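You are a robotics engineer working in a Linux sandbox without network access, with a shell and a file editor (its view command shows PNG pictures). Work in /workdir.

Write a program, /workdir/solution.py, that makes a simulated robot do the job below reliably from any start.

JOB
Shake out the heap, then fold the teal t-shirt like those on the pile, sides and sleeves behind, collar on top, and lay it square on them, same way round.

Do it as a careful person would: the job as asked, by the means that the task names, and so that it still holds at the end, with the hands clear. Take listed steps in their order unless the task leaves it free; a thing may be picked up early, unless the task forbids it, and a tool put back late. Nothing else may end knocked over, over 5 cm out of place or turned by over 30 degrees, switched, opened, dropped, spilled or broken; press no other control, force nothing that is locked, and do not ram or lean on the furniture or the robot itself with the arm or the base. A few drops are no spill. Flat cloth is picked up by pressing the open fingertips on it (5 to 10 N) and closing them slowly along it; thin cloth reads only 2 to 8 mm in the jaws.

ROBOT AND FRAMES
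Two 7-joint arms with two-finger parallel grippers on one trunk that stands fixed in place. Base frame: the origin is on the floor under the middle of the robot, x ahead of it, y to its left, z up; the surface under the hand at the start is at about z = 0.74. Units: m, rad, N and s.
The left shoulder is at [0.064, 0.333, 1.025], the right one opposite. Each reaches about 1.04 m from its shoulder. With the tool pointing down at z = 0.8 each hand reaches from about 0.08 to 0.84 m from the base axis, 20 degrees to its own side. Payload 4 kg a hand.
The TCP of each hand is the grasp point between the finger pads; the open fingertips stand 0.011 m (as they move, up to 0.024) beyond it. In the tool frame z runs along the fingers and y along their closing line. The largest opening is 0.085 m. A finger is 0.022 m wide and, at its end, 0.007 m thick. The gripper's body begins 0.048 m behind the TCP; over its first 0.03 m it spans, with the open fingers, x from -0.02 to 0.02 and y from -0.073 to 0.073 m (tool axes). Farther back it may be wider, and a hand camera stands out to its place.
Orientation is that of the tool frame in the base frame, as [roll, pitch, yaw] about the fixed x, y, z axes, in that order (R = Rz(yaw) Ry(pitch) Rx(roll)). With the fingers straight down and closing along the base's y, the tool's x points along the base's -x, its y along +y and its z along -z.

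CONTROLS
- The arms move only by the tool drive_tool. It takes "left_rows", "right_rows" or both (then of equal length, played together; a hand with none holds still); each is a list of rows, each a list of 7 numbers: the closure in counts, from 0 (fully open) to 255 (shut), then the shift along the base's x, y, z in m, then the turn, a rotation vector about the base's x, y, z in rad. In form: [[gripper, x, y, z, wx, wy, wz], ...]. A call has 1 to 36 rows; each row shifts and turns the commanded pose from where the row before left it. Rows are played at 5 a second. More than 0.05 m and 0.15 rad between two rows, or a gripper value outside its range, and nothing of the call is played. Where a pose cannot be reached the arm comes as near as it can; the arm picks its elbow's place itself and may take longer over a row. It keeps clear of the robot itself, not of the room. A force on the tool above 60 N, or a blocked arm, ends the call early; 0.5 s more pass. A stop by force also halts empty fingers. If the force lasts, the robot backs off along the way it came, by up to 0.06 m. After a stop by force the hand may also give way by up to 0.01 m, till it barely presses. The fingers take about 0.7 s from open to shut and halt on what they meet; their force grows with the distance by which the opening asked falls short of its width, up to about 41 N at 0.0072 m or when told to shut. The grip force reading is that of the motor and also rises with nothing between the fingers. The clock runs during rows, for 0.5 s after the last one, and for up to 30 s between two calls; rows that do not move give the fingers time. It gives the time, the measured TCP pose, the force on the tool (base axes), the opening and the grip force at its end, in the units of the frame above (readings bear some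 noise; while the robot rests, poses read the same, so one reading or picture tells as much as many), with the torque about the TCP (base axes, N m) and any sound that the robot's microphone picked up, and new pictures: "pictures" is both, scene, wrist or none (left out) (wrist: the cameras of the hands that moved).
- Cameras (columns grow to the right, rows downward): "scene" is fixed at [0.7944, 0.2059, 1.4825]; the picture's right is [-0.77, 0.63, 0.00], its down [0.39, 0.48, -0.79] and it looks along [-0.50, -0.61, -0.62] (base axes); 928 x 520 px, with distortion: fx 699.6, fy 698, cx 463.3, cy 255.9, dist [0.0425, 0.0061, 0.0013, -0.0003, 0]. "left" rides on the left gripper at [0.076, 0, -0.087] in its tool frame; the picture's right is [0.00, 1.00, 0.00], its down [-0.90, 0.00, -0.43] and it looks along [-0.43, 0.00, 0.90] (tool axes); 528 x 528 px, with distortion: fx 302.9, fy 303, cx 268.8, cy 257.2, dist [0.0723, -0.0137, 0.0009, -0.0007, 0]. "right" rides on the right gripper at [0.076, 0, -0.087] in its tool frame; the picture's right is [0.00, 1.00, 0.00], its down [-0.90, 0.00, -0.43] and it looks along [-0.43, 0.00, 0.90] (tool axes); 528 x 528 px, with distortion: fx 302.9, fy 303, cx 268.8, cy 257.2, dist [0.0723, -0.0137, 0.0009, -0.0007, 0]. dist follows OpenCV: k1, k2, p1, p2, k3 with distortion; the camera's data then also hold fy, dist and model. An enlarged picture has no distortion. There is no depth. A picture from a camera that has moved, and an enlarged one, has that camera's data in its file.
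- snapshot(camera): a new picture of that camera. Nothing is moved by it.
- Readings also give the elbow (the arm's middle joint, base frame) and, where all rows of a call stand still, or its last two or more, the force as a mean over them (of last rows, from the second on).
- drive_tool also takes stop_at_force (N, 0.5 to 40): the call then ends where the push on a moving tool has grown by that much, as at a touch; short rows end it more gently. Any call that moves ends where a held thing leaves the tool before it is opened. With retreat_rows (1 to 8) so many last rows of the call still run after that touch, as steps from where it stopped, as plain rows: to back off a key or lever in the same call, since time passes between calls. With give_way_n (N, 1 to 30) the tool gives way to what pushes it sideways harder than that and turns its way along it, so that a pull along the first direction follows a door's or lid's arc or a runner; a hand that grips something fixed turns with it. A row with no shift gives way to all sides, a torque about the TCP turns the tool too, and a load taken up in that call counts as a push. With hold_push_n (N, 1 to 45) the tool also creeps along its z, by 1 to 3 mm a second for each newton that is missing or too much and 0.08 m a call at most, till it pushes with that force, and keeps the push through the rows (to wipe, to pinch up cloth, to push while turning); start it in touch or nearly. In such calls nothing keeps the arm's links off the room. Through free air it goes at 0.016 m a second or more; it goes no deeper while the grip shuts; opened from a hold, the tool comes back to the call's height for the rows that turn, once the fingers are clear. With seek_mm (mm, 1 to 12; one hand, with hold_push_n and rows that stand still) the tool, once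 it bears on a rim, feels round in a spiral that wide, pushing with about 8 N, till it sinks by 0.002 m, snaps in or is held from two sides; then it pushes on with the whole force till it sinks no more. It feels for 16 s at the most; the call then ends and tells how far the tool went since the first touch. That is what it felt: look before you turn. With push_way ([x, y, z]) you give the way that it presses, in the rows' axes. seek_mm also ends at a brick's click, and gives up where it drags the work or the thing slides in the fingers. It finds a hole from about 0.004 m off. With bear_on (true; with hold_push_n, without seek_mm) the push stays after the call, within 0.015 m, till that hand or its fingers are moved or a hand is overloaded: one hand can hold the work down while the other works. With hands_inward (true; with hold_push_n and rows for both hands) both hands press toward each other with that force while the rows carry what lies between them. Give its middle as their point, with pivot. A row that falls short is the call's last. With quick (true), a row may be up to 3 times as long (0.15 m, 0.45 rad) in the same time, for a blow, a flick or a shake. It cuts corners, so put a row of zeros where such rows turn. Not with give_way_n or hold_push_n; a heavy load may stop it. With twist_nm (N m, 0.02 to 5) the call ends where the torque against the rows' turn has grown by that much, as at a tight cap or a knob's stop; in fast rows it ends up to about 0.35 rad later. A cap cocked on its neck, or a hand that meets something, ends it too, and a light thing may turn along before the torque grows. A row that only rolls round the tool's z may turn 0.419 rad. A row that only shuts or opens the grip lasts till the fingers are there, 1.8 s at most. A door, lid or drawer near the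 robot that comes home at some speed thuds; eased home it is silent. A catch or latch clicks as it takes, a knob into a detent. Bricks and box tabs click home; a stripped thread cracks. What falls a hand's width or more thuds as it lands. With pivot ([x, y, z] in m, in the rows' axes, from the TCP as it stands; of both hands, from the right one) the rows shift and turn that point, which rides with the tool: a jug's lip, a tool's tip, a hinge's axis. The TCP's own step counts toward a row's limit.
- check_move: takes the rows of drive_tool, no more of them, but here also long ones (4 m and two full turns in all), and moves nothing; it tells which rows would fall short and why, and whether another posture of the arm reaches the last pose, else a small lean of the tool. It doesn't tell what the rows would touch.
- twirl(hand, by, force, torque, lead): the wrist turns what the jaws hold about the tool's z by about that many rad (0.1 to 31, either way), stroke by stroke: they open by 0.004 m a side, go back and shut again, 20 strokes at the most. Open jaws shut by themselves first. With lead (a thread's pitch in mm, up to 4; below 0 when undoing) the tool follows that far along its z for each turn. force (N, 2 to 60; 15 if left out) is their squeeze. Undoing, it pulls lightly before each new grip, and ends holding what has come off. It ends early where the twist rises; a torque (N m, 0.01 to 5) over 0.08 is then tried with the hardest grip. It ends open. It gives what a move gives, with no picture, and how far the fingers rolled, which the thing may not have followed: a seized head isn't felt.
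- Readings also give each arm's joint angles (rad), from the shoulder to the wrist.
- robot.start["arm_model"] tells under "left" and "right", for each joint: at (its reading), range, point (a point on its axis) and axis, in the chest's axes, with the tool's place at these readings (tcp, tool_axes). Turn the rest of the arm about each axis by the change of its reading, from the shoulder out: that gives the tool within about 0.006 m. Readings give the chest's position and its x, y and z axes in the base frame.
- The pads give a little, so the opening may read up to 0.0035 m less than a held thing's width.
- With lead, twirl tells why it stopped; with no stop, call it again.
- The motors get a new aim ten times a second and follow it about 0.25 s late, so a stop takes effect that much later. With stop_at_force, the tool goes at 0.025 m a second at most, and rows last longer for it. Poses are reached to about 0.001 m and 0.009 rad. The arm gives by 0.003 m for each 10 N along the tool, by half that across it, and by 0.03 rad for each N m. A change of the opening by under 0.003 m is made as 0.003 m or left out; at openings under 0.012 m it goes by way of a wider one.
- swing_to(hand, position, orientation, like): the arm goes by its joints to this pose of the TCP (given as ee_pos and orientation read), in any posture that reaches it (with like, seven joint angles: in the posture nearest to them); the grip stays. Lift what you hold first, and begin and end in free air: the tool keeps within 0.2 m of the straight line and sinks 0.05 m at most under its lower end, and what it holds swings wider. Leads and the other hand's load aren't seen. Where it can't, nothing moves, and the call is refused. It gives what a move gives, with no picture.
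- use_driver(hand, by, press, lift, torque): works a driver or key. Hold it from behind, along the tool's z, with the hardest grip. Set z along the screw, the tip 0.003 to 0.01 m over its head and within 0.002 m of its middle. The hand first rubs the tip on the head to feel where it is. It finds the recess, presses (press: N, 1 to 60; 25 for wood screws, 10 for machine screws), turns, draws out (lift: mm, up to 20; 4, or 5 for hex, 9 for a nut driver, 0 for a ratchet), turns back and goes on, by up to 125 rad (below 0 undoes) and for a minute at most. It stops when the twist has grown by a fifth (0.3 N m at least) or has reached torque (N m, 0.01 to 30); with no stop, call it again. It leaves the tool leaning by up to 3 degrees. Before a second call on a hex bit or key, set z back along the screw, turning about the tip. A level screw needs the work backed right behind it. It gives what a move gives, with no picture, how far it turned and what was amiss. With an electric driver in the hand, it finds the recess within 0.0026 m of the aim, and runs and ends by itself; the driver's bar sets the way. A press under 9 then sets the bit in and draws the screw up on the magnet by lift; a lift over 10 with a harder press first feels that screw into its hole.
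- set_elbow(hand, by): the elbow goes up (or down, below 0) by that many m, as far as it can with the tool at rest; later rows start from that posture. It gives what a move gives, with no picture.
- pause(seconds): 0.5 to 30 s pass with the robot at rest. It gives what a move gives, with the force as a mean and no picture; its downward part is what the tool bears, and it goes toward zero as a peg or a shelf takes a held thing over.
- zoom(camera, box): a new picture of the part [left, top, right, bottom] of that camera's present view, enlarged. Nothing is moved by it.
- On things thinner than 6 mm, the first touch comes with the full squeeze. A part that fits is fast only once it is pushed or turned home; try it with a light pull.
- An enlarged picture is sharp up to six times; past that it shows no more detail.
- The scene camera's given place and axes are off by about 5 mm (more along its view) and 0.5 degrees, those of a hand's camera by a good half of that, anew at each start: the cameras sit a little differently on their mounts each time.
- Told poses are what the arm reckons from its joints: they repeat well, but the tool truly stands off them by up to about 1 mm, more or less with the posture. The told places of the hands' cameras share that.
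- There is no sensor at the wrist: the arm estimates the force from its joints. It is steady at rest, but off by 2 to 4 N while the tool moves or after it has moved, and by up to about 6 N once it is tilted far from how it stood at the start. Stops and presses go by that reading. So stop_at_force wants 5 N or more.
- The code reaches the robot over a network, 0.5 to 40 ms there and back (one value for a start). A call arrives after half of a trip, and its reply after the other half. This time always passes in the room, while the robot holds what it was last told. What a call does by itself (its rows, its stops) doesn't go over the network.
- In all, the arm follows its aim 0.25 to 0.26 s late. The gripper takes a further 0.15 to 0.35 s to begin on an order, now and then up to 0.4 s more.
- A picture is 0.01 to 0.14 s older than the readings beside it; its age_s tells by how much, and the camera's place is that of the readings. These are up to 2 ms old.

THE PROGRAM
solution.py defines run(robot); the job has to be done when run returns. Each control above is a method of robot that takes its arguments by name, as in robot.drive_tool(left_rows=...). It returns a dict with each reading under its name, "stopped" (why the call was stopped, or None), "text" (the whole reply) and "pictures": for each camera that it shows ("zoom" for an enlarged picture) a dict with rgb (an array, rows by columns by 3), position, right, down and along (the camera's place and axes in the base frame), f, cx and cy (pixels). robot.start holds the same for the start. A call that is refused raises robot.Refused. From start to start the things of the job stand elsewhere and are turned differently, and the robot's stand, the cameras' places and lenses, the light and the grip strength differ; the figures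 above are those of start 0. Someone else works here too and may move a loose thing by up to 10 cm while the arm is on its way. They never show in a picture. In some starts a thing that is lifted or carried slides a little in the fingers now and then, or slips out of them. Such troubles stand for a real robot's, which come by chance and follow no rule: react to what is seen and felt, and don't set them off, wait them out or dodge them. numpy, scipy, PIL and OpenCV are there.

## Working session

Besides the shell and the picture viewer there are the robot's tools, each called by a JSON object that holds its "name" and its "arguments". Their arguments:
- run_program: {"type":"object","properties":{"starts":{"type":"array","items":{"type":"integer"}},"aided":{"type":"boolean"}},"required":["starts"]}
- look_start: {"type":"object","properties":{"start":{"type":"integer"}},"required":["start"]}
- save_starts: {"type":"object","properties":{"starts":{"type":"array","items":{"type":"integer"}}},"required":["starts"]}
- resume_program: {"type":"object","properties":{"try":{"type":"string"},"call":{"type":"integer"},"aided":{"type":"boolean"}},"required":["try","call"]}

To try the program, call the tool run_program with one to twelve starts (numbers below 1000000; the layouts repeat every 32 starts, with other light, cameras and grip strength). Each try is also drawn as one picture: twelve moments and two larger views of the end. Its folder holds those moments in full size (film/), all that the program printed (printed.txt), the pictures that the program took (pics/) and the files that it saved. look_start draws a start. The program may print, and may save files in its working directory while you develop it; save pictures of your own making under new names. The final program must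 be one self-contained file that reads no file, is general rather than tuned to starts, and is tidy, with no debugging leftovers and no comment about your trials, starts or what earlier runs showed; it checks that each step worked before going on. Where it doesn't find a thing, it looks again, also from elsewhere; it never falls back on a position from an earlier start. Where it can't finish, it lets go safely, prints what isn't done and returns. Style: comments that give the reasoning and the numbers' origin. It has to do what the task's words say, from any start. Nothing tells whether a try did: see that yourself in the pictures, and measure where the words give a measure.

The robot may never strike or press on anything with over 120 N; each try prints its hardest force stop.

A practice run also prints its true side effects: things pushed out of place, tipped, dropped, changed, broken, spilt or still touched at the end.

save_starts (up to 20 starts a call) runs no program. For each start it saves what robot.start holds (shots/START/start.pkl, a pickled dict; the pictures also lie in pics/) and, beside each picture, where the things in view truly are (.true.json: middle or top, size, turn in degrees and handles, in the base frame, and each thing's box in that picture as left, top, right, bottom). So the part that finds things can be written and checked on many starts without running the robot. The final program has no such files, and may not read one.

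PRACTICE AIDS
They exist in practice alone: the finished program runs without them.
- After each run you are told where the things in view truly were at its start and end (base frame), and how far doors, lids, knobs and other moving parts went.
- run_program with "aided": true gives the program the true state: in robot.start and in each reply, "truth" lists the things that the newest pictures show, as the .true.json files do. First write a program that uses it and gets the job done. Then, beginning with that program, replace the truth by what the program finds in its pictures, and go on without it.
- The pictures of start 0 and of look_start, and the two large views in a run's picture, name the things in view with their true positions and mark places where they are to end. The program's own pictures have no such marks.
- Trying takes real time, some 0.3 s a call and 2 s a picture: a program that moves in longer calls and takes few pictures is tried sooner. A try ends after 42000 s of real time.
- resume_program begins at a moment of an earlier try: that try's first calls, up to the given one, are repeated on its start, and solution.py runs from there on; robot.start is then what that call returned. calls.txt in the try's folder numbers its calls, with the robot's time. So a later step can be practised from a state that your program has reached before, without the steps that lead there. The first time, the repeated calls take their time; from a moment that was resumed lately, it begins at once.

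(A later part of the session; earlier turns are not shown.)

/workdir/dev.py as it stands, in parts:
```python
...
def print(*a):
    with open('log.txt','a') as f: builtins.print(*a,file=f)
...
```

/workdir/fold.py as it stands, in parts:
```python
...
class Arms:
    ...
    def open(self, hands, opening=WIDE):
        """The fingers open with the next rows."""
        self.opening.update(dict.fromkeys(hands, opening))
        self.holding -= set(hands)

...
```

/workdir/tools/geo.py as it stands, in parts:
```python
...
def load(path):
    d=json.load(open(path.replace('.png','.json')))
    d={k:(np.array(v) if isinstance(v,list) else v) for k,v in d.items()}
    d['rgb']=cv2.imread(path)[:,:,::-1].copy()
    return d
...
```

```bash
cd /workdir; cat sim/drytest.py; echo -----; cat dry.py; echo -----; cat sim/tryit.py; echo ----; cat sim/fake.py; echo
```

```text
import sys; sys.path.insert(0,'/workdir')
from fake import *
import dry, fold, logbot, os
from multiprocessing import Pool
def job(n):
    out=f'/tmp/dry{n}'; os.makedirs(out,exist_ok=True); os.chdir(out); open('log.txt','w'); f=Fake(n,False,out); f.picture=lambda n:dict(rgb=np.ones((8,8,3)),position=np.ones(3),cx=1,cy=1,f=1); f.begin()
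    def survey(j):
        j.arms.unpark(j.lookouts()); p=f.w.pile; j.pile=np.r_[p[:2]-.06*fold.heading(np.degrees(p[2])),np.degrees(p[2])]; j.wall=f.w.wall; j.right=max(j.wall,j.pile[1]-.7); j.near=max(.26,j.pile[0]-.17)
    R=logbot.Logged(f,1e9,False); dry.dry(R,0,survey=survey)
    W={i+1:x[3].split('<dry')[0].split('<')[-1] for i,x in enumerate(R.L)}
    print(n,f.w.wall,f.w.pile.round(2),'; '.join(f'{k}{v[0]}({v[1]} {W[v[1]]})' for k,v in f.worst.items()),[l for l in open('log.txt') if l.startswith('S')],flush=True)
with Pool(2) as p: p.map(job,[int(a) for a in sys.argv[1:]] or range(32),1)
-----
"""development only: the whole motion sequence with no cloth, never lower than FLOOR"""
import sys; sys.path.insert(0,'/workdir')
import numpy as np, traceback, fold, logbot
from fold import *
from logbot import log
def dry(robot,FLOOR=.91,whole=True,survey=None):
    fold.print=log
    class A(Arms):
        def check_hold(s): pass
        def move(s,paths,speed=.25):
            paths={h:[np.r_[p[:2],max(p[2],FLOOR),p[3:]] for p in P] for h,P in paths.items()}
            try: Arms.move(s,paths,speed)
            except Setback as e: log('SETBACK',e)
            for h in paths:
                if np.linalg.norm(s.at[h][:3]-paths[h][-1][:3])>.01: log('SHORT',h,s.at[h].round(3),paths[h][-1].round(3))
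        def pinch(s,targets,opening,unsure=0): s.opening.update(dict.fromkeys(targets,opening)); s.move({h:[p+[0,0,.09,0,0],p] for h,p in targets.items()},.4); s.holding|=set(targets)
    class J(Job):
        def take_tip(s,hand,direction,watch):
            a=s.arms; a.move({hand:[watch]},.4); xy=s.next or a.at[OTHER[hand]][:2]+direction*.36; s.next=None; s.pinch({hand:a.facing(hand,xy,TABLE)},.04)
        def take_photos(s):
            if s.pile is None: Job.take_photos(s)
    j=J(robot); j.arms=a=A(robot); j.next=None
    if survey: survey(j)
    else: j.survey()
    log('pile',j.pile.round(3),'wall',j.wall,'near',j.near)
    if not whole: return
    j.look()
    y=j.right; a.move({**j.waiting(),'right':[a.facing('right',(.55,y+.16),z,t) for z,t in((1.02,20),(.82,0))]},.4)
    j.hang=.56; j.trail('right'); a.open(['right']); j.trail('left'); a.open(['left']); j.trail('right')
    j.lay(.65,.47,y+.105,max(j.near+.02,j.pile[0]-.11)); e=a.at['right'][0]; a.release(['right']); w=spot((e+.24,y+.36),1.15,0,20)
    a.move({'right':[spot((.5,y+.2),1.,0),w]},.4); j.next=(e+.45,y+.52); j.take_tip('right',None,w); j.lay_flat(.45); j.look()
    pose=np.array([j.near+.25,y+.31,-75.])
    j.pinch({h:a.facing(h,xy,TABLE) for h,xy in zip(HANDS,placed(pose,[(-.29,.22),(.07,.35)]))},.04); j.lay_flat(.4); j.look()
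    V=TopView([],TABLE); V.cloth=area_of(placed(pose,SHIRT))
    j.fold_across(V,pose); j.look()
    pose=np.r_[np.array([max(j.near+.03,.31),y+.265])+.205*heading(70)+.113*heading(-20),-20.]
    V.cloth=area_of(placed(pose,HALVED))
    j.fold_onto_pile(V,pose); j.look()
-----
# usage: tryit.py [key=value ...] starts...
import sys; sys.path.insert(0,'/workdir')
from fake import *
import fold, traceback, io, contextlib, time
from multiprocessing import Pool
O=dict(mu=.6,mus=.45,c=.024,layers=1,slip=0,seed=0,init='loose',steps=5,size=200,per=7); O.update({k:(v if k=='init' else eval(v)) for k,v in(a.split('=') for a in sys.argv[1:] if '=' in a)})
for k in O:
    if k.isupper(): setattr(fold,k,O[k])
def held(w): return ' '.join(f"{n[0]}{w.c.U[H.held].mean(0).round(2)}±{w.c.U[H.held].std(0).max():.2f}" for n,H in w.H.items() if len(H.held))
def job(n):
    out=f'/tmp/fake{n}'; os.makedirs(out,exist_ok=True); open(out+'/warn.txt','w'); L=O['layers']
    f=Fake(n,True,out,O['seed'],O['slip'],c=O['c'],mu=O['mu'],mus=O['mus'],layers=L,h=.0115 if L==1 else .013); w=f.w; rng=np.random.default_rng(n+O['seed'])
    if O['init']=='heap': f.begin(np.load(f'/workdir/sim/heap{L}_{(n+O["seed"])%(6 if L==1 else 2)}.npy')@rz(rng.uniform(0,6)).T+[f.heap[0],max(f.heap[1],w.wall+.2),0])
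    elif O['init']=='loose': w.place(.6,w.wall+.36,rng.uniform(-.2,.2),rng.choice([-1,1])); w.c.X[:,1]=np.maximum(w.c.X[:,1],w.wall+.003); w.go(1.); f.begin()
    else: w.place(max(.26,w.pile[0]-.17)+.27,max(w.wall,w.pile[1]-.7)+.345,-np.radians(77),1 if O['init']=='up' else -1); w.go(1.); f.begin()
    buf=open(out+'/log.txt','w+',1)
    class J(fold.Job):
        n=0
        def step(self):
            self.n+=1
            return True if self.n>O['steps'] else fold.Job.step(self)
    def wrap(name,kind):
        def g(self,*a,**k):
            n0=f.n
            try: return getattr(fold.Job,name)(self,*a,**k)
            finally: print(f'  {name} calls {n0+1}-{f.n} t={w.t:.0f} cpu={time.process_time():.0f} {held(w)}'); w.shot(kind,f'{n} {name}')
        setattr(J,name,g)
    for name,kind in dict(grasp='side',trail='top',lay='top',take_sleeve='top',fold_across='top',fold_onto_pile='top').items(): wrap(name,kind)
    if O['init']=='loose':
        def grasp(self):
            J.grasp=fold.Job.grasp; self.hang=.56; self.arms.pinch({'right':self.arms.facing('right',w.at(rng.uniform(-.08,.08),.54)[:2],.74)},.06)
        J.grasp=grasp
    f.filming=len(sys.argv)>1 and O.get('film',0)
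    with contextlib.redirect_stdout(buf):
        os.chdir(out); open('log.txt','a'); import logbot; logbot.log=lambda *a:print(*a,file=open(out+'/calls.txt','a')); open(out+'/calls.txt','w')
        try: J(logbot.Logged(f,1e9,False)).run()
        except Exception: traceback.print_exc(file=buf)
    X=(w.c.X[:,:3]-[*w.pile[:2],.783])@rz(w.pile[2]); w.shot('top',str(n))
    print(f'== {n} W{w.wall:.2f} pile {w.pile.round(2)} t={w.t:.0f} box',X.min(0).round(3),X.max(0).round(3)); buf.seek(0); print(buf.read()+'; '.join(x[5:] for x in f.warn if 'left q2' not in x),flush=True)
    pickle.dump(w.film,open(out+'/film.pkl','wb')); return w.film
if __name__=='__main__':
    with Pool(2) as p: R=p.map(job,[int(a) for a in sys.argv[1:] if '=' not in a],1)
    z=O['size']; sheet([cv2.resize(i,(z,z),interpolation=cv2.INTER_AREA) for r in R for i in r+[0*r[0]]*(-len(r)%O['per'])],per=O['per'])
----
from world import *
from kin import Arm
class Refused(Exception): pass
WALL=[-0.6,-0.703,-0.54,-0.537,-0.585,-0.6,-0.545,-0.535,-0.597,-0.5,-0.497,-0.49,-0.535,-0.497,-0.6,-0.587,-0.502,-0.492,-0.6,-0.49,-0.495,-0.603,-0.593,-0.49,-0.5,-0.487,-0.54,-0.5,-0.54,-0.5,-0.492,-0.482]
NEAR=[min((.195,.243,.295),key=lambda e:abs(e-x-.005)) for x in[.22,.19,.245,.19,.20,.22,.21,.24,.20,.20,.29,.19,.24,.235,.21,.20,.24,.22,.19,.22,.27,.19,.20,.2,.25,.2,.25,.2,.22,.265,.2,.2]]
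def seg(a,b,r):
    n=max(2,int(np.linalg.norm(b-a)/.025)); return np.c_[np.linspace(a,b,n),np.full(n,r)]
def spheres(A,q,w):
    p,R,P,_=A.fk(q,True); t=lambda *v:p+R@v
    L={'upper':seg(P[1],P[3],.05),'fore':seg(P[3],P[5],.045),'wrist':seg(P[5],t(0,0,-.1),.043),
       'cam':np.array([[*t(.082,0,-.1),.03],[*t(.058,.03,-.155),.02],[*t(.058,-.03,-.155),.02]]),
       'hand':np.array([[*t(0,g*(.031+w*.26),-.063),.02] for g in(-1,1)]),'tip':np.array([[*t(0,g*(w/2+.003),tipz(w)-.008-k),.008] for g in(-1,1) for k in(0,.025)])}
    L['base']=seg(P[1]*[1,1,0]+[0,0,.76],P[1],.05); return L
class Fake:
    Refused=Refused
    def __init__(s,n,cloth=True,out='.',seed=0,slip=0,state=None,**k):
        st=pickle.load(open(f'/workdir/shots/{n%32}/start.pkl','rb')); s.rng=np.random.default_rng(seed+n); s.out=out; s.cloth=cloth; s.slip=slip
        T=[t for c in('left','right','scene') for t in json.load(open(f'/workdir/shots/{n%32}/pics/000_{c}.true.json'))['things']]
        f=[t for t in T if t['name'].startswith('folded') and t['centre'][2]>.77]; pile=(*f[0]['centre'][:2],np.radians(f[0]['yaw']+90)) if f else(NEAR[n%32]+.23,WALL[n%32]+.76,.05)
        s.w=w=World(WALL[n%32],NEAR[n%32],pile,**k); s.A={h:Arm(st,h) for h in w.H}; s.q={h:np.array(state[h+'_joint angles']) if state else s.A[h].at.copy() for h in w.H}; s.n=0; s.warn=[]; s.worst={}; s.k=0
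        s.cam={}; s.cmd={}; s.F={h:0. for h in w.H}; s.lag={}; s.gq={h:[] for h in w.H}
        for h,H in w.H.items():
            H.p,H.R=s.A[h].fk(s.q[h]); s.cmd[h]=(H.p.copy(),H.R.copy()); s.lag[h]=[s.cmd[h]]*2; c=st['pictures'][h]; p0,R0=s.A[h].fk(s.A[h].at)
            s.cam[h]=(dict(c,rgb=None),R0.T@(c['position']-p0),{a:R0.T@c[a] for a in('right','down','along')},s.rng.normal(0,.0017,3),Rot.from_rotvec(s.rng.normal(0,.003,3)).as_matrix())
        s.scene=dict(st['pictures']['scene'],rgb=None); w.arms=s.arm_boxes; s.heap=[t for t in T if t['name']=='teal t-shirt'][0]['centre']
        s.st0=st
    def begin(s,X=None):
        if X is not None: c=s.w.c; c.X[:,:3]=X; c.Ve[:]=0; c.m=-1
        s.start=dict(s.reply(['left','right','scene']),arm_model=s.st0['arm_model']); return s
    def arm_boxes(s):
        L=[]
        for h,A in s.A.items():
            p,R,P,_=A.fk(s.q[h],True)
            for a,b in((P[1]*[1,1,0]+[0,0,.74],P[1]),(P[1],P[3]),(P[3],P[5]),(P[5],p-.145*R[:,2])):
                z=(b-a)/np.linalg.norm(b-a); x=np.cross(z,[.1,.9,.2]); x/=np.linalg.norm(x); L.append(((a+b)/2,np.stack([x,np.cross(z,x),z],1),[.035,.035,np.linalg.norm(b-a)/2],(235,235,235)))
        return L
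    def picture(s,n):
        if n=='scene': c=dict(s.scene); c['rgb']=render.draw(c,928,520,s.w,s.w.boxes())
        else:
            c,p,ax,dp,dR=s.cam[n]; H=s.w.H[n]; c=dict(c,position=H.p+H.R@p,**{a:H.R@v for a,v in ax.items()})
            c['rgb']=render.draw(dict(c,position=H.p+H.R@(p+dp),**{a:H.R@dR@v for a,v in ax.items()}),528,528,s.w,s.w.boxes())
        return c
    def reply(s,pics=(),stop=None):
        r={'time':round(s.w.t,1),'text':'','stopped':stop,'chest position':[0,0,1.0247],'chest axes':np.eye(3).tolist(),'pictures':{n:s.picture(n) for n in pics}}
        for h,H in s.w.H.items():
            r.update({h+'_ee_pos':H.p.round(4).tolist(),h+'_orientation':Rot.from_matrix(H.R).as_euler('xyz').tolist(),h+'_joint angles':s.q[h].round(3).tolist(),
                      h+'_width':(H.read if H.shut else round(H.w,4)),h+'_contact_force':[0,0,round(s.F[h],1)],h+'_elbow':s.A[h].fk(s.q[h],True)[2][3].tolist()})
        if getattr(s,'aided',0): r['truth']=[dict(name='teal t-shirt',own_corners=[s.w.at(*p).round(3).tolist() for p in((-.23,0),(.23,0),(.36,.49),(-.36,.49))],neck=s.w.at(0,.641).round(3).tolist(),lies_open=0,top_z=0,centre=s.w.c.X[:,:3].mean(0).tolist())]
        return r
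    def note(s,t):
        k,_,v=t.partition('='); v=float(v.split()[0]) if v else 0; big=any(w in k for w in('step','reach','long')); s.worst=getattr(s,'worst',{})
        if k not in s.worst or (v>s.worst[k][0])==big: s.worst[k]=(v,s.n)
        t=f'call {s.n}: {t}'
        if not any(x.split('=')[0]==t.split('=')[0] for x in s.warn): s.warn.append(t); open(s.out+'/warn.txt','a').write(t+'\n')
    def check(s):
        w=s.w; S={h:spheres(s.A[h],s.q[h],w.H[h].w) for h in s.A}
        for h,L in S.items():
            if s.q[h][1]<-0.35 and s.n>3: s.note(f'{h} q2 ={s.q[h][1]:.2f}')
            e=L['upper'][-1,1]-w.wall
            if e<.115: s.note(f'{h} elbow wall ={e:.3f}')
            for k,b in L.items():
                if k=='base': continue
                sup=np.array([w.support(x) for x in b])
                for nm,d,lim in(('wall',b[:,1]-w.wall,.012),('back',w.back-b[:,0],.012),('table',b[:,2]-sup+(k=='tip'),.003),('pole',np.hypot(b[:,0]-.05,b[:,1])-.025,.02)):
                    if (d-b[:,3]).min()<lim: s.note(f'{h} {k} {nm} ={(d-b[:,3]).min():.3f}')
        for k,a in S['left'].items():
            for j,b in S['right'].items():
                d=(np.linalg.norm(a[:,None,:3]-b[:,:3],axis=2)-a[:,3:]-b[:,3]).min()
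                if d<.025: s.note(f'left {k} right {j} ={d:.3f}')
    def solve(s,h,p,R):
        q,e=s.A[h].ik(p,R,s.q[h]); dq=abs(q-s.q[h]).max(); s.q[h]=q
        if dq>.45: s.note(f'{h} joint step ={dq:.2f}')
        if e>.002: s.note(f'{h} unreachable ={e:.3f} at {p.round(2)}'); return s.A[h].fk(q)
        return p,R
    def run(s,T,to,limit=60,push=None):
        w=s.w; N=max(1,round(T/.01)); A=dict(s.cmd); rv={h:Rot.from_matrix(t[1]@A[h][1].T).as_rotvec() for h,t in to.items()}
        for k in range(1,N+1):
            P={}
            for h,H in w.H.items():
                if h in to: s.cmd[h]=(A[h][0]+(to[h][0]-A[h][0])*k/N,Rot.from_rotvec(rv[h]*k/N).as_matrix()@A[h][1] if abs(rv[h]).max()>1e-9 else A[h][1])
                x=s.cmd[h]
                for j in(0,1): y=s.lag[h][j]; x=s.lag[h][j]=(y[0]+(x[0]-y[0])*.12,y[1]+(x[1]-y[1])*.12)
                u,_,v=np.linalg.svd(x[1]); p,R=x[0].copy(),u@v; tips=[p+R@[0,g*H.w/2,tipz(H.w)] for g in(-1,1)]
                pen=max(w.support(t)+.002-t[2]+.011*abs(R[2,0]) for t in tips); s.F[h]=max(pen,0)*3300; p[2]+=max(pen,0); P[h]=(p,R)
                if push and h in push[0] and (H.aim>=H.w or s.F[h]>push[1]):
                    d=np.array([0,0,np.clip((s.F[h]-push[1])*.002,-.016,.03)*.01]); A[h]=(A[h][0]+d,A[h][1]); s.cmd[h]=(s.cmd[h][0]+d,s.cmd[h][1]); s.lag[h]=[(a+d,b) for a,b in s.lag[h]]; s.crept[h]=s.crept[h]+d
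                    if h in to: to[h]=(to[h][0]+d,to[h][1])
                while s.gq[h] and s.gq[h][0][0]<=w.t: H.aim=s.gq[h].pop(0)[1]
            if s.cloth: w.tick(P)
            else:
                w.t+=.01
                for h,H in w.H.items(): H.p,H.R=P[h]; H.w+=np.clip(H.aim-H.w,-.001,.001); H.shut=H.w<.001; H.read=.0048
            if limit<20 and len(to)==2 and all(len(H.held) for H in w.H.values()):
                a,b=(H.held for H in w.H.values()); X=w.c.X[:,:3]; U=w.c.U
                if (np.linalg.norm(X[a][:,None]-X[b],axis=2)/np.linalg.norm(U[a][:,None]-U[b],axis=2).clip(.05)).max()>1.025: s.F['left']=99
            if max(s.F.values())>limit:
                for h,H in w.H.items(): s.cmd[h]=(H.p-[0,0,min(s.F[h],4)/3300],H.R); s.lag[h]=[s.cmd[h]]*2
                return True
    def done(s,pics,stop=None):
        if s.cloth and getattr(s,'filming',0): s.w.shot('side' if max(H.p[2]*(len(H.held)>0) for H in s.w.H.values())>1.0 else 'top',f'#{s.n}')
        return s.reply(pics,stop)
    def drive_tool(s,left_rows=None,right_rows=None,pictures='none',quick=False,stop_at_force=None,hold_push_n=None,push_way=None):
        s.n+=1; rows={h:np.array(r,float) for h,r in(('left',left_rows),('right',right_rows)) if r is not None}; m=3 if quick else 1; n=len(next(iter(rows.values()))); stop=None; w=s.w
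        for r in rows.values():
            if len(r)!=n or not 1<=n<=36 or np.linalg.norm(r[:,1:4],axis=1).max()>.05*m or np.linalg.norm(r[:,4:],axis=1).max()>.42*m or r[:,0].min()<0 or r[:,0].max()>255 or not np.isfinite(r).all(): raise ValueError('bad rows')
        push=hold_push_n and(list(rows),hold_push_n); aim={h:s.cmd[h] for h in rows}; s.crept={h:np.zeros(3) for h in rows}; t0=w.t; had={h:len(H.held) for h,H in w.H.items()}
        for i in range(n):
            to={}; T=.2
            for h,r in rows.items():
                aim[h]=(aim[h][0]+r[i,1:4],Rot.from_rotvec(r[i,4:]).as_matrix()@aim[h][1]); to[h]=s.solve(h,aim[h][0]+s.crept[h],aim[h][1]); g=.085*(1-r[i,0]/255); H=w.H[h]
                last=s.gq[h][-1][1] if s.gq[h] else H.aim
                if abs(g-last)>1e-4:
                    s.gq[h].append((w.t+.25,g))
                    if not any(x[i,1:].any() for x in rows.values()): T=max(T,.45+abs(g-H.w)/.1)
                if stop_at_force: T=max(T,np.linalg.norm(r[i,1:4])/.025)
            s.check()
            if s.run(T,to,stop_at_force or 60,push):
                stop='the force on the tool changed by as much as was asked' if stop_at_force else 'the force on the tool passed its limit at 60 N'
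                if not stop_at_force: s.note('60 N stop')
                break
            for h,H in w.H.items():
                if len(H.held) and H.p[2]>.85 and s.rng.random()<s.slip: H.held=H.held[:0]; H.read=0.; stop=f'stopped in row {i} ({h} hand): the held thing left the tool'; s.note('slip')
            if stop: break
        s.run(.5,{},push=push)
        for h in rows: s.q[h]=s.A[h].ik(*s.cmd[h],s.q[h])[0]
        if w.t-t0>3.1 and s.n>3: s.note(f'long call ={w.t-t0:.1f}')
        return s.done({'none':[],'scene':['scene'],'wrist':list(rows),'both':list(rows)+['scene']}[pictures],stop)
    def swing_to(s,hand,position,orientation,like=None):
        s.n+=1; q0=s.q[hand]; q,e=s.A[hand].ik(np.array(position),Rot.from_euler('xyz',orientation).as_matrix(),q0 if like is None else like,200)
        if e>.003: s.note('swing refused'); raise Refused('no posture')
        for k in range(1,13): s.q[hand]=q0+(q-q0)*k/12; s.check(); s.run(.2,{hand:s.A[hand].fk(s.q[hand])})
        s.run(.5,{}); return s.done([])
    def pause(s,seconds): s.n+=1; s.run(seconds,{}); return s.done([])
    def snapshot(s,camera): s.n+=1; return s.reply([camera])
if __name__=='__main__':
    for run,n in(('008_start11',11),('008_start24',24),('007_start20',20)):
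        f=Fake(n,False,'/tmp'); L=pickle.load(open(f'/workdir/runs/{run}/log.pkl','rb'))
        for i,(name,k,r) in enumerate(L):
            k=dict(k); k.pop('pictures',0); getattr(f,name)(**k)
            print(i+1,*[f"{np.round(r[h+'_joint angles'],2)[[0,1,2,4]]} {f.q[h][[0,1,2,4]].round(2)} |" for h in f.q],r['time'])
            for h in f.q: f.q[h]=np.array(r[h+'_joint angles']); f.cmd[h]=f.A[h].fk(f.q[h]); f.lag[h]=[f.cmd[h]]*2
        print(*f.warn,sep='\n')
```

```bash
cd /workdir; cat tools/lg.py; python tools/lg.py 014_start74 1 60 | cut -c1-220
```

```text
# usage: lg.py run [from [to]] : compact log
import sys,pickle,re,numpy as np
d='/workdir/runs/'+sys.argv[1]; a=int(sys.argv[2]) if len(sys.argv)>2 else 1; b=int(sys.argv[3]) if len(sys.argv)>3 else 999
L=pickle.load(open(d+'/log.pkl','rb')); T=open(d+'/log.txt').read(); W={int(m[0]):m[1] for m in re.findall(r'#(\d+) .*wall=\d+\(\+(\d+)\)',T)}
X={}; n=0
for l in T.split('\n'):
    if l.startswith('#'): n=int(l.split()[0][1:])
    elif l.strip() and not l.startswith(('    l ','    r ','    T ')): X.setdefault(n,[]).append(l.strip()[:170])
t0=0
for i,(name,k,r,w) in enumerate(L,1):
    t=r.get('time',t0) if r else t0
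    if a<=i<=b:
        s=f"{i} {'<'.join(w.split('<')[:3])[:34]}"
        if r and 'time' in r:
            s+=f" {t-t0:.1f}s/{W.get(i)}"
            for h in('left','right'):
                if h+'_rows' in k or r[h+'_width']<.02: s+=f" {h[0]}({','.join('%.3f'%x for x in r[h+'_ee_pos'])} w{r[h+'_width']*1000:.1f} F{r[h+'_contact_force'][2]:.0f})"
            if r['stopped']: s+=' STOP '+re.sub(r'stopped in row|the force on the tool changed by as much|; the commanded.*','',r['stopped'])[:50]
        print(s)
        for x in X.get(i,[]): print('      ',x)
    t0=t
1 unpark<survey 2.3s/10 l(0.450,0.150,1.151 w85.3 F-2) r(0.450,-0.261,1.150 w85.3 F-3)
2 swing<unpark<survey 9.1s/37
3 swing<unpark<survey 7.8s/37
4 photo<take_photos<survey
5 photo<take_photos<survey
6 move<look<step 2.1s/10 l(0.497,0.300,1.272 w85.3 F-2) r(0.524,-0.143,1.301 w85.3 F-2)
7 swing<look<step 2.0s/8
8 swing<look<step 1.6s/6
9 photo<take_photos<look
10 photo<take_photos<look
       shirt at [ 0.184 -0.716 30.   ], body 0.00, face up False
11 move<grasp<step 2.2s/10 l(0.494,0.380,1.171 w85.3 F-1) r(0.682,-0.269,1.041 w85.3 F-2)
12 photo<grasp<step
13 move<grasp<step 1.7s/100 r(0.702,-0.268,0.842 w85.3 F-0)
14 still<shut<grasp 2.7s/492 r(0.702,-0.268,0.842 w8.8 F0)
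15 move<trail<shake_out 2.7s/325 l(0.494,0.380,1.171 w85.3 F-3) r(0.610,-0.102,1.169 w8.4 F-1)
16 move<trail<shake_out 2.6s/246 r(0.515,0.059,1.490 w8.4 F-2)
17 move<shake<trail 1.8s/163 r(0.517,0.060,1.488 w8.4 F-4)
18 move<trail<shake_out 3.1s/231 l(0.494,0.380,1.171 w85.3 F-2) r(0.660,-0.073,1.253 w8.4 F-2)
19 move<trail<shake_out 2.5s/205 l(0.588,0.012,1.070 w85.3 F-2) r(0.865,-0.264,0.998 w8.4 F-2)
20 photo<take_tip<trail
21 move<pinch<pinch 1.9s/157 l(0.665,-0.014,0.770 w34.9 F-0) r(0.865,-0.264,0.999 w8.4 F-1)
22 still<pinch<pinch 1.4s/111 l(0.666,-0.016,0.767 w35.7 F8) r(0.865,-0.264,1.000 w8.4 F-1)
23 still<pinch<pinch 1.7s/151 l(0.667,-0.018,0.768 w12.4 F9) r(0.865,-0.264,1.000 w8.4 F-0)
24 still<shut<pinch 5.6s/469 l(0.667,-0.018,0.768 w6.7 F8) r(0.865,-0.264,1.000 w8.4 F-0)
       tip 0.320 behind
25 move<trail<shake_out 2.8s/231 l(0.561,-0.031,1.161 w4.0 F-1) r(0.676,-0.289,1.170 w85.3 F-2)
26 move<trail<shake_out 2.1s/145 l(0.455,-0.044,1.596 w4.0 F-3)
27 move<shake<trail 3.3s/210 l(0.455,-0.045,1.595 w4.0 F-4)
28 move<trail<shake_out 2.9s/167 l(0.662,0.056,1.421 w3.6 F-2) r(0.657,-0.256,1.159 w85.3 F-1)
29 move<trail<shake_out 2.1s/135 l(0.882,0.163,1.205 w3.6 F-3) r(0.544,-0.022,1.071 w85.3 F-1)
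30 photo<take_tip<trail
31 move<pinch<pinch 2.3s/145 l(0.881,0.162,1.204 w3.6 F-2) r(0.724,0.002,0.771 w35.3 F-2)
32 still<pinch<pinch 1.4s/86 l(0.881,0.163,1.204 w3.6 F-2) r(0.726,0.003,0.765 w35.3 F8)
33 still<pinch<pinch 1.5s/80 l(0.881,0.163,1.204 w3.6 F-2) r(0.726,0.005,0.766 w12.0 F10)
34 still<shut<pinch 1.6s/94 l(0.881,0.163,1.204 w3.6 F-2) r(0.726,0.005,0.766 w3.2 F9)
       tip 0.227 behind
35 move<trail<shake_out 3.2s/162 l(0.495,0.380,1.171 w85.3 F-1) r(0.620,0.031,1.160 w3.2 F-2)
36 move<trail<shake_out 2.6s/101 r(0.513,0.058,1.596 w3.2 F-1)
37 move<shake<trail 2.1s/71 r(0.514,0.057,1.595 w3.2 F1)
38 move<trail<shake_out 2.1s/76 l(0.506,0.334,1.158 w85.3 F-2) r(0.681,-0.098,1.421 w3.2 F-1)
39 move<trail<shake_out 2.7s/95 l(0.587,0.014,1.073 w85.3 F-2) r(0.860,-0.263,1.206 w2.7 F-2)
40 photo<take_tip<trail
41 move<pinch<pinch 2.8s/106 l(0.709,0.037,0.770 w34.9 F-1) r(0.860,-0.263,1.206 w2.7 F-1)
42 still<pinch<pinch 1.4s/49 l(0.711,0.036,0.766 w35.3 F8) r(0.860,-0.263,1.206 w2.7 F-1)
43 still<pinch<pinch 1.5s/63 l(0.712,0.034,0.767 w12.0 F8) r(0.860,-0.263,1.206 w2.7 F-1)
44 still<shut<pinch 5.6s/240 l(0.711,0.035,0.767 w4.4 F10) r(0.860,-0.263,1.206 w2.7 F-1)
       tip 0.338 behind
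45 move<lay<shake_out 3.2s/158 l(0.800,0.336,1.314 w4.0 F-3) r(0.803,-0.296,1.323 w2.7 F-4)
46 move<shake<lay 1.8s/71 l(0.799,0.334,1.334 w4.0 F2) r(0.798,-0.295,1.333 w2.7 F1)
47 move<carry<lay 1.2s/46 l(0.863,0.335,1.226 w4.0 F0) r(0.863,-0.295,1.227 w2.7 F-0)
48 move<carry<lay 2.2s/88 l(0.613,0.335,1.017 w4.0 F-1) r(0.614,-0.295,1.016 w2.7 F-2)
49 move<carry<lay 2.8s/124 l(0.366,0.335,0.824 w4.0 F-0) r(0.367,-0.293,0.811 w2.7 F-3)
50 still<release<take_sleeve 1.1s/52 l(0.366,0.335,0.824 w4.0 F-0) r(0.367,-0.293,0.811 w34.9 F-2)
51 move<release<take_sleeve 1.0s/43 l(0.367,0.336,0.824 w4.0 F-0) r(0.366,-0.295,0.912 w34.9 F-1)
52 move<take_sleeve<shake_out 2.2s/88 l(0.367,0.336,0.824 w4.0 F-2) r(0.599,-0.042,1.170 w85.3 F-1)
53 photo<take_sleeve<shake_out
       sleeve fit 1 [ 5.500e-01 -2.000e-02 -4.655e+01] agreement 0.65 off 0.001 overlap 0.97
       sleeve fit -1 [5.600e-01 4.000e-02 6.264e+01] agreement 0.18 off 0.182 overlap 0.81
54 photo<take_tip<take_sleeve
55 move<pinch<pinch 3.0s/98 l(0.367,0.335,0.824 w4.0 F-1) r(0.851,0.146,0.772 w35.7 F0)
56 still<pinch<pinch 1.3s/52 l(0.367,0.335,0.824 w4.0 F-1) r(0.853,0.147,0.765 w35.7 F7)
57 still<pinch<pinch 1.9s/81 l(0.366,0.335,0.824 w4.0 F-1) r(0.854,0.149,0.766 w12.8 F7)
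58 still<shut<pinch 1.6s/62 l(0.366,0.335,0.824 w4.0 F-1) r(0.854,0.149,0.765 w2.7 F9)
59 move<lay<lay_flat 3.1s/102 l(0.572,0.272,1.186 w4.0 F-5) r(0.828,-0.039,1.138 w2.7 F-3)
60 move<lay<lay_flat 2.1s/51 l(0.797,0.199,1.514 w4.0 F-3) r(0.799,-0.262,1.513 w2.7 F-2)
```

```bash
cd /workdir; cat > /tmp/dur.py <<'E'
import pickle,glob,re,sys,numpy as np
for d in sorted(glob.glob('/workdir/runs/%s_*'%sys.argv[1])):
    try: L=pickle.load(open(d+'/log.pkl','rb'))
    except Exception as e: print(d,e); continue
    W={int(m[0]):int(m[1]) for m in re.findall(r'^#(\d+) .*\(\+(\d+)\)',open(d+'/log.txt').read(),re.M)}
    t=0; out=[]
    for i,(name,k,r,where) in enumerate(L,1):
        if r is None: continue
        dt=r['time']-t; t=r['time']
        if name=='drive_tool' and where.startswith('still') :
            rows=k.get('left_rows',k.get('right_rows')); hs=[h for h in('left','right') if h+'_rows' in k]
            kind='press' if len(rows)==4 else 'close' if 'hold_push_n' in k else 'shut' if 'shut' in where else 'open'
            out.append(f"{i}{kind[0]}{len(hs)} {dt:.1f}s/{W.get(i)}w"+('!' if r['stopped'] else '')+(' '+','.join('%.1f'%(1000*r[h+'_width']) for h in hs) if kind in('close','shut') else ''))
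    print(d[-11:],' | '.join(out))
E
python /tmp/dur.py 014
```

```text
Traceback (most recent call last):
  File "/tmp/dur.py", line 9, in <module>
    dt=r['time']-t; t=r['time']
       ~^^^^^^^^
KeyError: 'time'
```

```bash
cd /workdir; sed -i "s/if r is None: continue/if r is None or 'time' not in r: continue/" /tmp/dur.py; python /tmp/dur.py 014; grep -h "^    >" runs/014_start74/log.txt | sort | uniq -c | sort -rn | head -20
```

```text
014_start64 14s1 2.8s/489w 8.0 | 22p1 1.4s/101w | 23c1 1.3s/103w 12.7 | 24s1 1.5s/120w 2.5 | 32p1 1.3s/84w | 33c1 1.9s/132w 12.7 | 34s1 5.6s/371w 5.3 | 40o1 1.1s/46w | 44o1 1.7s/56w | 49p1 1.3s/51w | 50c1 1.9s/63w 12.5 | 51s1 1.6s/52w 2.5 | 59p1 1.3s/58w | 60c1 1.5s/69w 11.5 | 61s1 5.6s/228w 4.5 | 67o1 1.1s/51w | 74p1 1.3s/81w | 75c1 1.8s/82w 11.2 | 76s1 1.9s/92w 4.0 | 83o2 1.9s/66w | 94p1 1.3s/100w | 95c1 1.5s/81w 12.0 | 96s1 2.0s/95w 4.0 | 104p1 1.4s/44w | 105c1 1.3s/42w 11.2 | 106s1 1.5s/47w 3.5 | 114p1 1.4s/46w | 115c1 1.1s/48w 14.0 | 116s1 5.5s/232w 6.5 | 122o1 1.1s/40w | 126o1 1.7s/42w | 132p1 1.3s/35w | 133c1 2.0s/46w 12.7 | 134s1 1.7s/56w 2.0 | 142p1 1.3s/53w | 143c1 1.9s/56w 12.5 | 144s1 5.6s/239w 4.7 | 150o1 2.0s/67w | 154o1 2.3s/60w | 159p1 1.3s/38w | 160c1 1.8s/60w 10.7 | 161s1 1.5s/57w 3.5 | 169p1 1.4s/66w | 170c1 1.9s/74w 10.7 | 171s1 5.5s/167w 3.2 | 177o1 2.0s/75w | 183p1 1.3s/45w | 184c1 1.3s/44w 13.2 | 185s1 5.6s/176w 2.7 | 192o2 2.1s/55w
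014_start65 
014_start66 
014_start69 
014_start74 14s1 2.7s/492w 8.8 | 22p1 1.4s/111w | 23c1 1.7s/151w 12.4 | 24s1 5.6s/469w 6.7 | 32p1 1.4s/86w | 33c1 1.5s/80w 12.0 | 34s1 1.6s/94w 3.2 | 42p1 1.4s/49w | 43c1 1.5s/63w 12.0 | 44s1 5.6s/240w 4.4 | 50o1 1.1s/52w | 56p1 1.3s/52w | 57c1 1.9s/81w 12.8 | 58s1 1.6s/62w 2.7 | 65o2 1.4s/40w | 74p2 1.3s/45w | 75c2 1.8s/56w 12.8,12.4 | 76s2 5.5s/266w 2.7,4.4 | 83o2 2.1s/57w | 92p2 1.4s/55w | 93c2 5.5s/224w 13.7,10.7 | 94s2 5.6s/192w 3.6,3.2 | 101o2 1.3s/46w | 110p2 1.4s/40w | 111c2 2.1s/68w 12.4,12.8 | 112s2 5.5s/220w 3.6,4.8 | 118o2 1.4s/47w | 126p2 1.4s/70w | 127c2 2.5s/130w 12.8,12.4 | 128s2 5.5s/307w 6.3,6.3 | 134o2 1.3s/62w
014_start75 14s1 3.5s/540w 7.1 | 22p1 1.3s/91w | 23c1 1.6s/107w 12.9 | 24s1 5.5s/386w 4.8 | 32p1 2.0s/126w | 33c1 1.7s/118w 12.9 | 34s1 5.5s/312w 4.8 | 40o1 1.2s/45w | 46p1 1.4s/51w | 47c1 1.7s/58w 11.5 | 48s1 5.6s/270w 4.4 | 55o2 1.4s/51w | 64p2 1.4s/53w | 65p2 1.3s/53w | 66c2 2.2s/87w 11.3,12.4 | 67s2 5.5s/235w 2.8,3.9 | 74o2 1.4s/40w | 83p2 1.3s/56w | 84c2 2.0s/78w 12.9,13.6 | 85s2 5.5s/220w 5.3,4.4 | 91o2 2.1s/66w | 99p2 1.4s/60w | 100c2 2.3s/119w 10.3,11.3 | 101s2 5.6s/272w 6.4,6.4 | 107o2 1.4s/66w
014_start80 
014_start82 14s1 2.7s/486w 6.7 | 22p1 2.1s/159w | 23c1 1.7s/141w 14.1 | 24s1 5.5s/447w 8.0 | 32p1 1.3s/93w | 33c1 2.1s/143w 11.5 | 34s1 1.6s/96w 3.5 | 40o1 2.1s/90w | 46p1 1.3s/74w | 47c1 2.0s/110w 13.1 | 48s1 5.5s/282w 4.5 | 55o2 1.3s/55w | 65p1 1.3s/40w | 66c1 1.8s/58w 13.1 | 67s1 5.5s/215w 4.5 | 75p1 1.4s/61w | 76c1 1.5s/70w 12.2 | 77s1 5.5s/212w 3.8 | 83o1 2.1s/74w | 90p1 1.3s/51w | 91c1 3.0s/111w 12.5 | 92s1 5.6s/191w 4.8 | 99o2 2.1s/66w | 109p1 1.3s/34w | 110c1 1.3s/36w 13.1 | 111s1 1.5s/40w 3.5 | 119p1 2.5s/80w | 120c1 2.0s/66w 12.2 | 121s1 1.1s/44w 6.4 | 127o1 2.1s/90w | 134p1 1.3s/47w |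 135c1 1.3s/41w 12.2 | 136s1 5.6s/232w 3.2 | 143o2 1.3s/49w | 153p1 1.4s/85w | 154c1 1.9s/122w 12.8 | 155s1 5.5s/254w 3.8 | 163p1 1.3s/51w | 164c1 2.0s/75w 12.5 | 165s1 5.5s/188w 4.5 | 171o1 2.0s/77w | 177p1 1.3s/69w
014_start88 
014_start91 14s1 2.7s/459w 8.0 | 22p1 1.3s/95w | 23c1 1.6s/114w 14.0 | 24s1 5.5s/404w 8.4 | 35s1 2.5s/199w 2.4 | 43p1 1.4s/72w | 44c1 1.5s/80w 13.6 | 45s1 5.6s/266w 6.0 | 53p1 1.3s/63w | 54c1 2.0s/101w 12.7 | 55s1 1.7s/83w 4.1 | 63p1 1.3s/51w | 64c1 1.4s/54w 11.2 | 65s1 1.2s/46w 3.6 | 71o1 1.9s/73w | 77p1 1.3s/46w | 78c1 1.6s/59w 12.7 | 79s1 5.5s/272w 4.1 | 86o2 1.3s/38w | 94p2 1.3s/42w | 95c2 1.9s/86w 14.0,12.7 | 96s2 5.6s/215w 4.3,4.8 | 103o2 1.4s/34w | 112p2 1.4s/47w | 113c2 2.3s/90w 13.6,14.0 | 114s2 5.6s/214w 6.0,3.2 | 120o2 1.3s/41w | 130p1 1.3s/42w | 131c1 1.9s/61w 13.2 | 132s1 5.6s/239w 5.2 | 140p1 1.4s/32w | 141c1 1.7s/74w 14.0 | 142s1 5.5s/247w 6.4 | 148o1 1.2s/35w | 152o1 1.4s/49w | 157p1 1.3s/43w | 158c1 1.2s/41w 14.0 | 159s1 5.5s/188w 3.2 | 168p1 1.3s/34w | 169c1 1.9s/49w 12.0 | 170s1 1.4s/45w 3.6 | 176o1 1.4s/49w | 180o1 1.6s/51w | 185p1 1.3s/43w | 186c1 1.4s/45w 13.6 | 187s1 5.5s/189w 4.1
014_start92 
014_start94 14s1 3.2s/524w 8.3 | 22p1 1.3s/99w | 23c1 1.7s/131w 14.4 | 24s1 5.6s/497w 6.7 | 32p1 1.4s/80w | 33c1 2.1s/121w 11.2 | 34s1 1.5s/81w 4.0 | 42p1 1.3s/47w | 43c1 1.1s/37w 13.1 | 44s1 5.5s/170w 2.9 | 50o1 1.3s/67w | 56p1 1.3s/60w | 57c1 1.3s/60w 12.0 | 58s1 5.6s/232w 4.0 | 65o2 1.4s/40w | 75p1 1.3s/38w | 76c1 1.6s/48w 11.5 | 77s1 5.5s/233w 3.2 | 85p1 1.3s/50w | 86c1 1.5s/61w 12.5 | 87s1 5.6s/170w 4.8 | 93o1 1.4s/48w | 97o1 1.6s/44w | 102p1 1.3s/36w | 103p1 1.3s/39w | 104c1 1.3s/40w 13.6 | 105s1 1.3s/37w 2.4 | 113p1 1.4s/38w | 114c1 1.3s/45w 12.0 | 115s1 5.5s/172w 3.5 | 121o1 2.1s/62w | 127p1 1.4s/44w | 128p1 2.4s/80w | 129c1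 1.3s/77w 13.1 | 130s1 5.5s/236w 3.5 | 137o2 2.1s/55w | 146p2 2.1s/60w | 147p2 0.7s/21w | 148p2 0.7s/24w | 149p2 0.7s/26w | 150p2 0.8s/21w | 151p2 0.7s/21w | 152p2 0.7s/22w | 153p2 0.7s/21w | 161p2 1.4s/37w | 162p2 0.7s/21w | 163p2 0.7s/21w | 164p2 0.7s/24w | 165p2 0.7s/25w | 166p2 0.8s/28w | 167p2 0.7s/26w | 168p2 0.7s/25w | 176p2 2.1s/58w | 177p2 0.7s/22w | 178p2 0.7s/22w | 179p2 0.7s/21w | 180p2 0.8s/21w | 181p2 0.7s/22w | 182p2 0.7s/21w | 183p2 0.8s/28w | 191p2 1.4s/74w | 192p2 1.3s/78w | 193c2 2.3s/115w 12.8,13.1 | 194s2 5.5s/204w 4.5,4.5 | 200o2 1.3s/46w | 210p1 1.3s/41w | 211c1 1.6s/51w 12.0 | 212s1 5.5s/193w 4.8 | 220p1 1.4s/29w | 221c1 1.3s/40w 13.1 | 222s1 5.5s/195w 4.5
```

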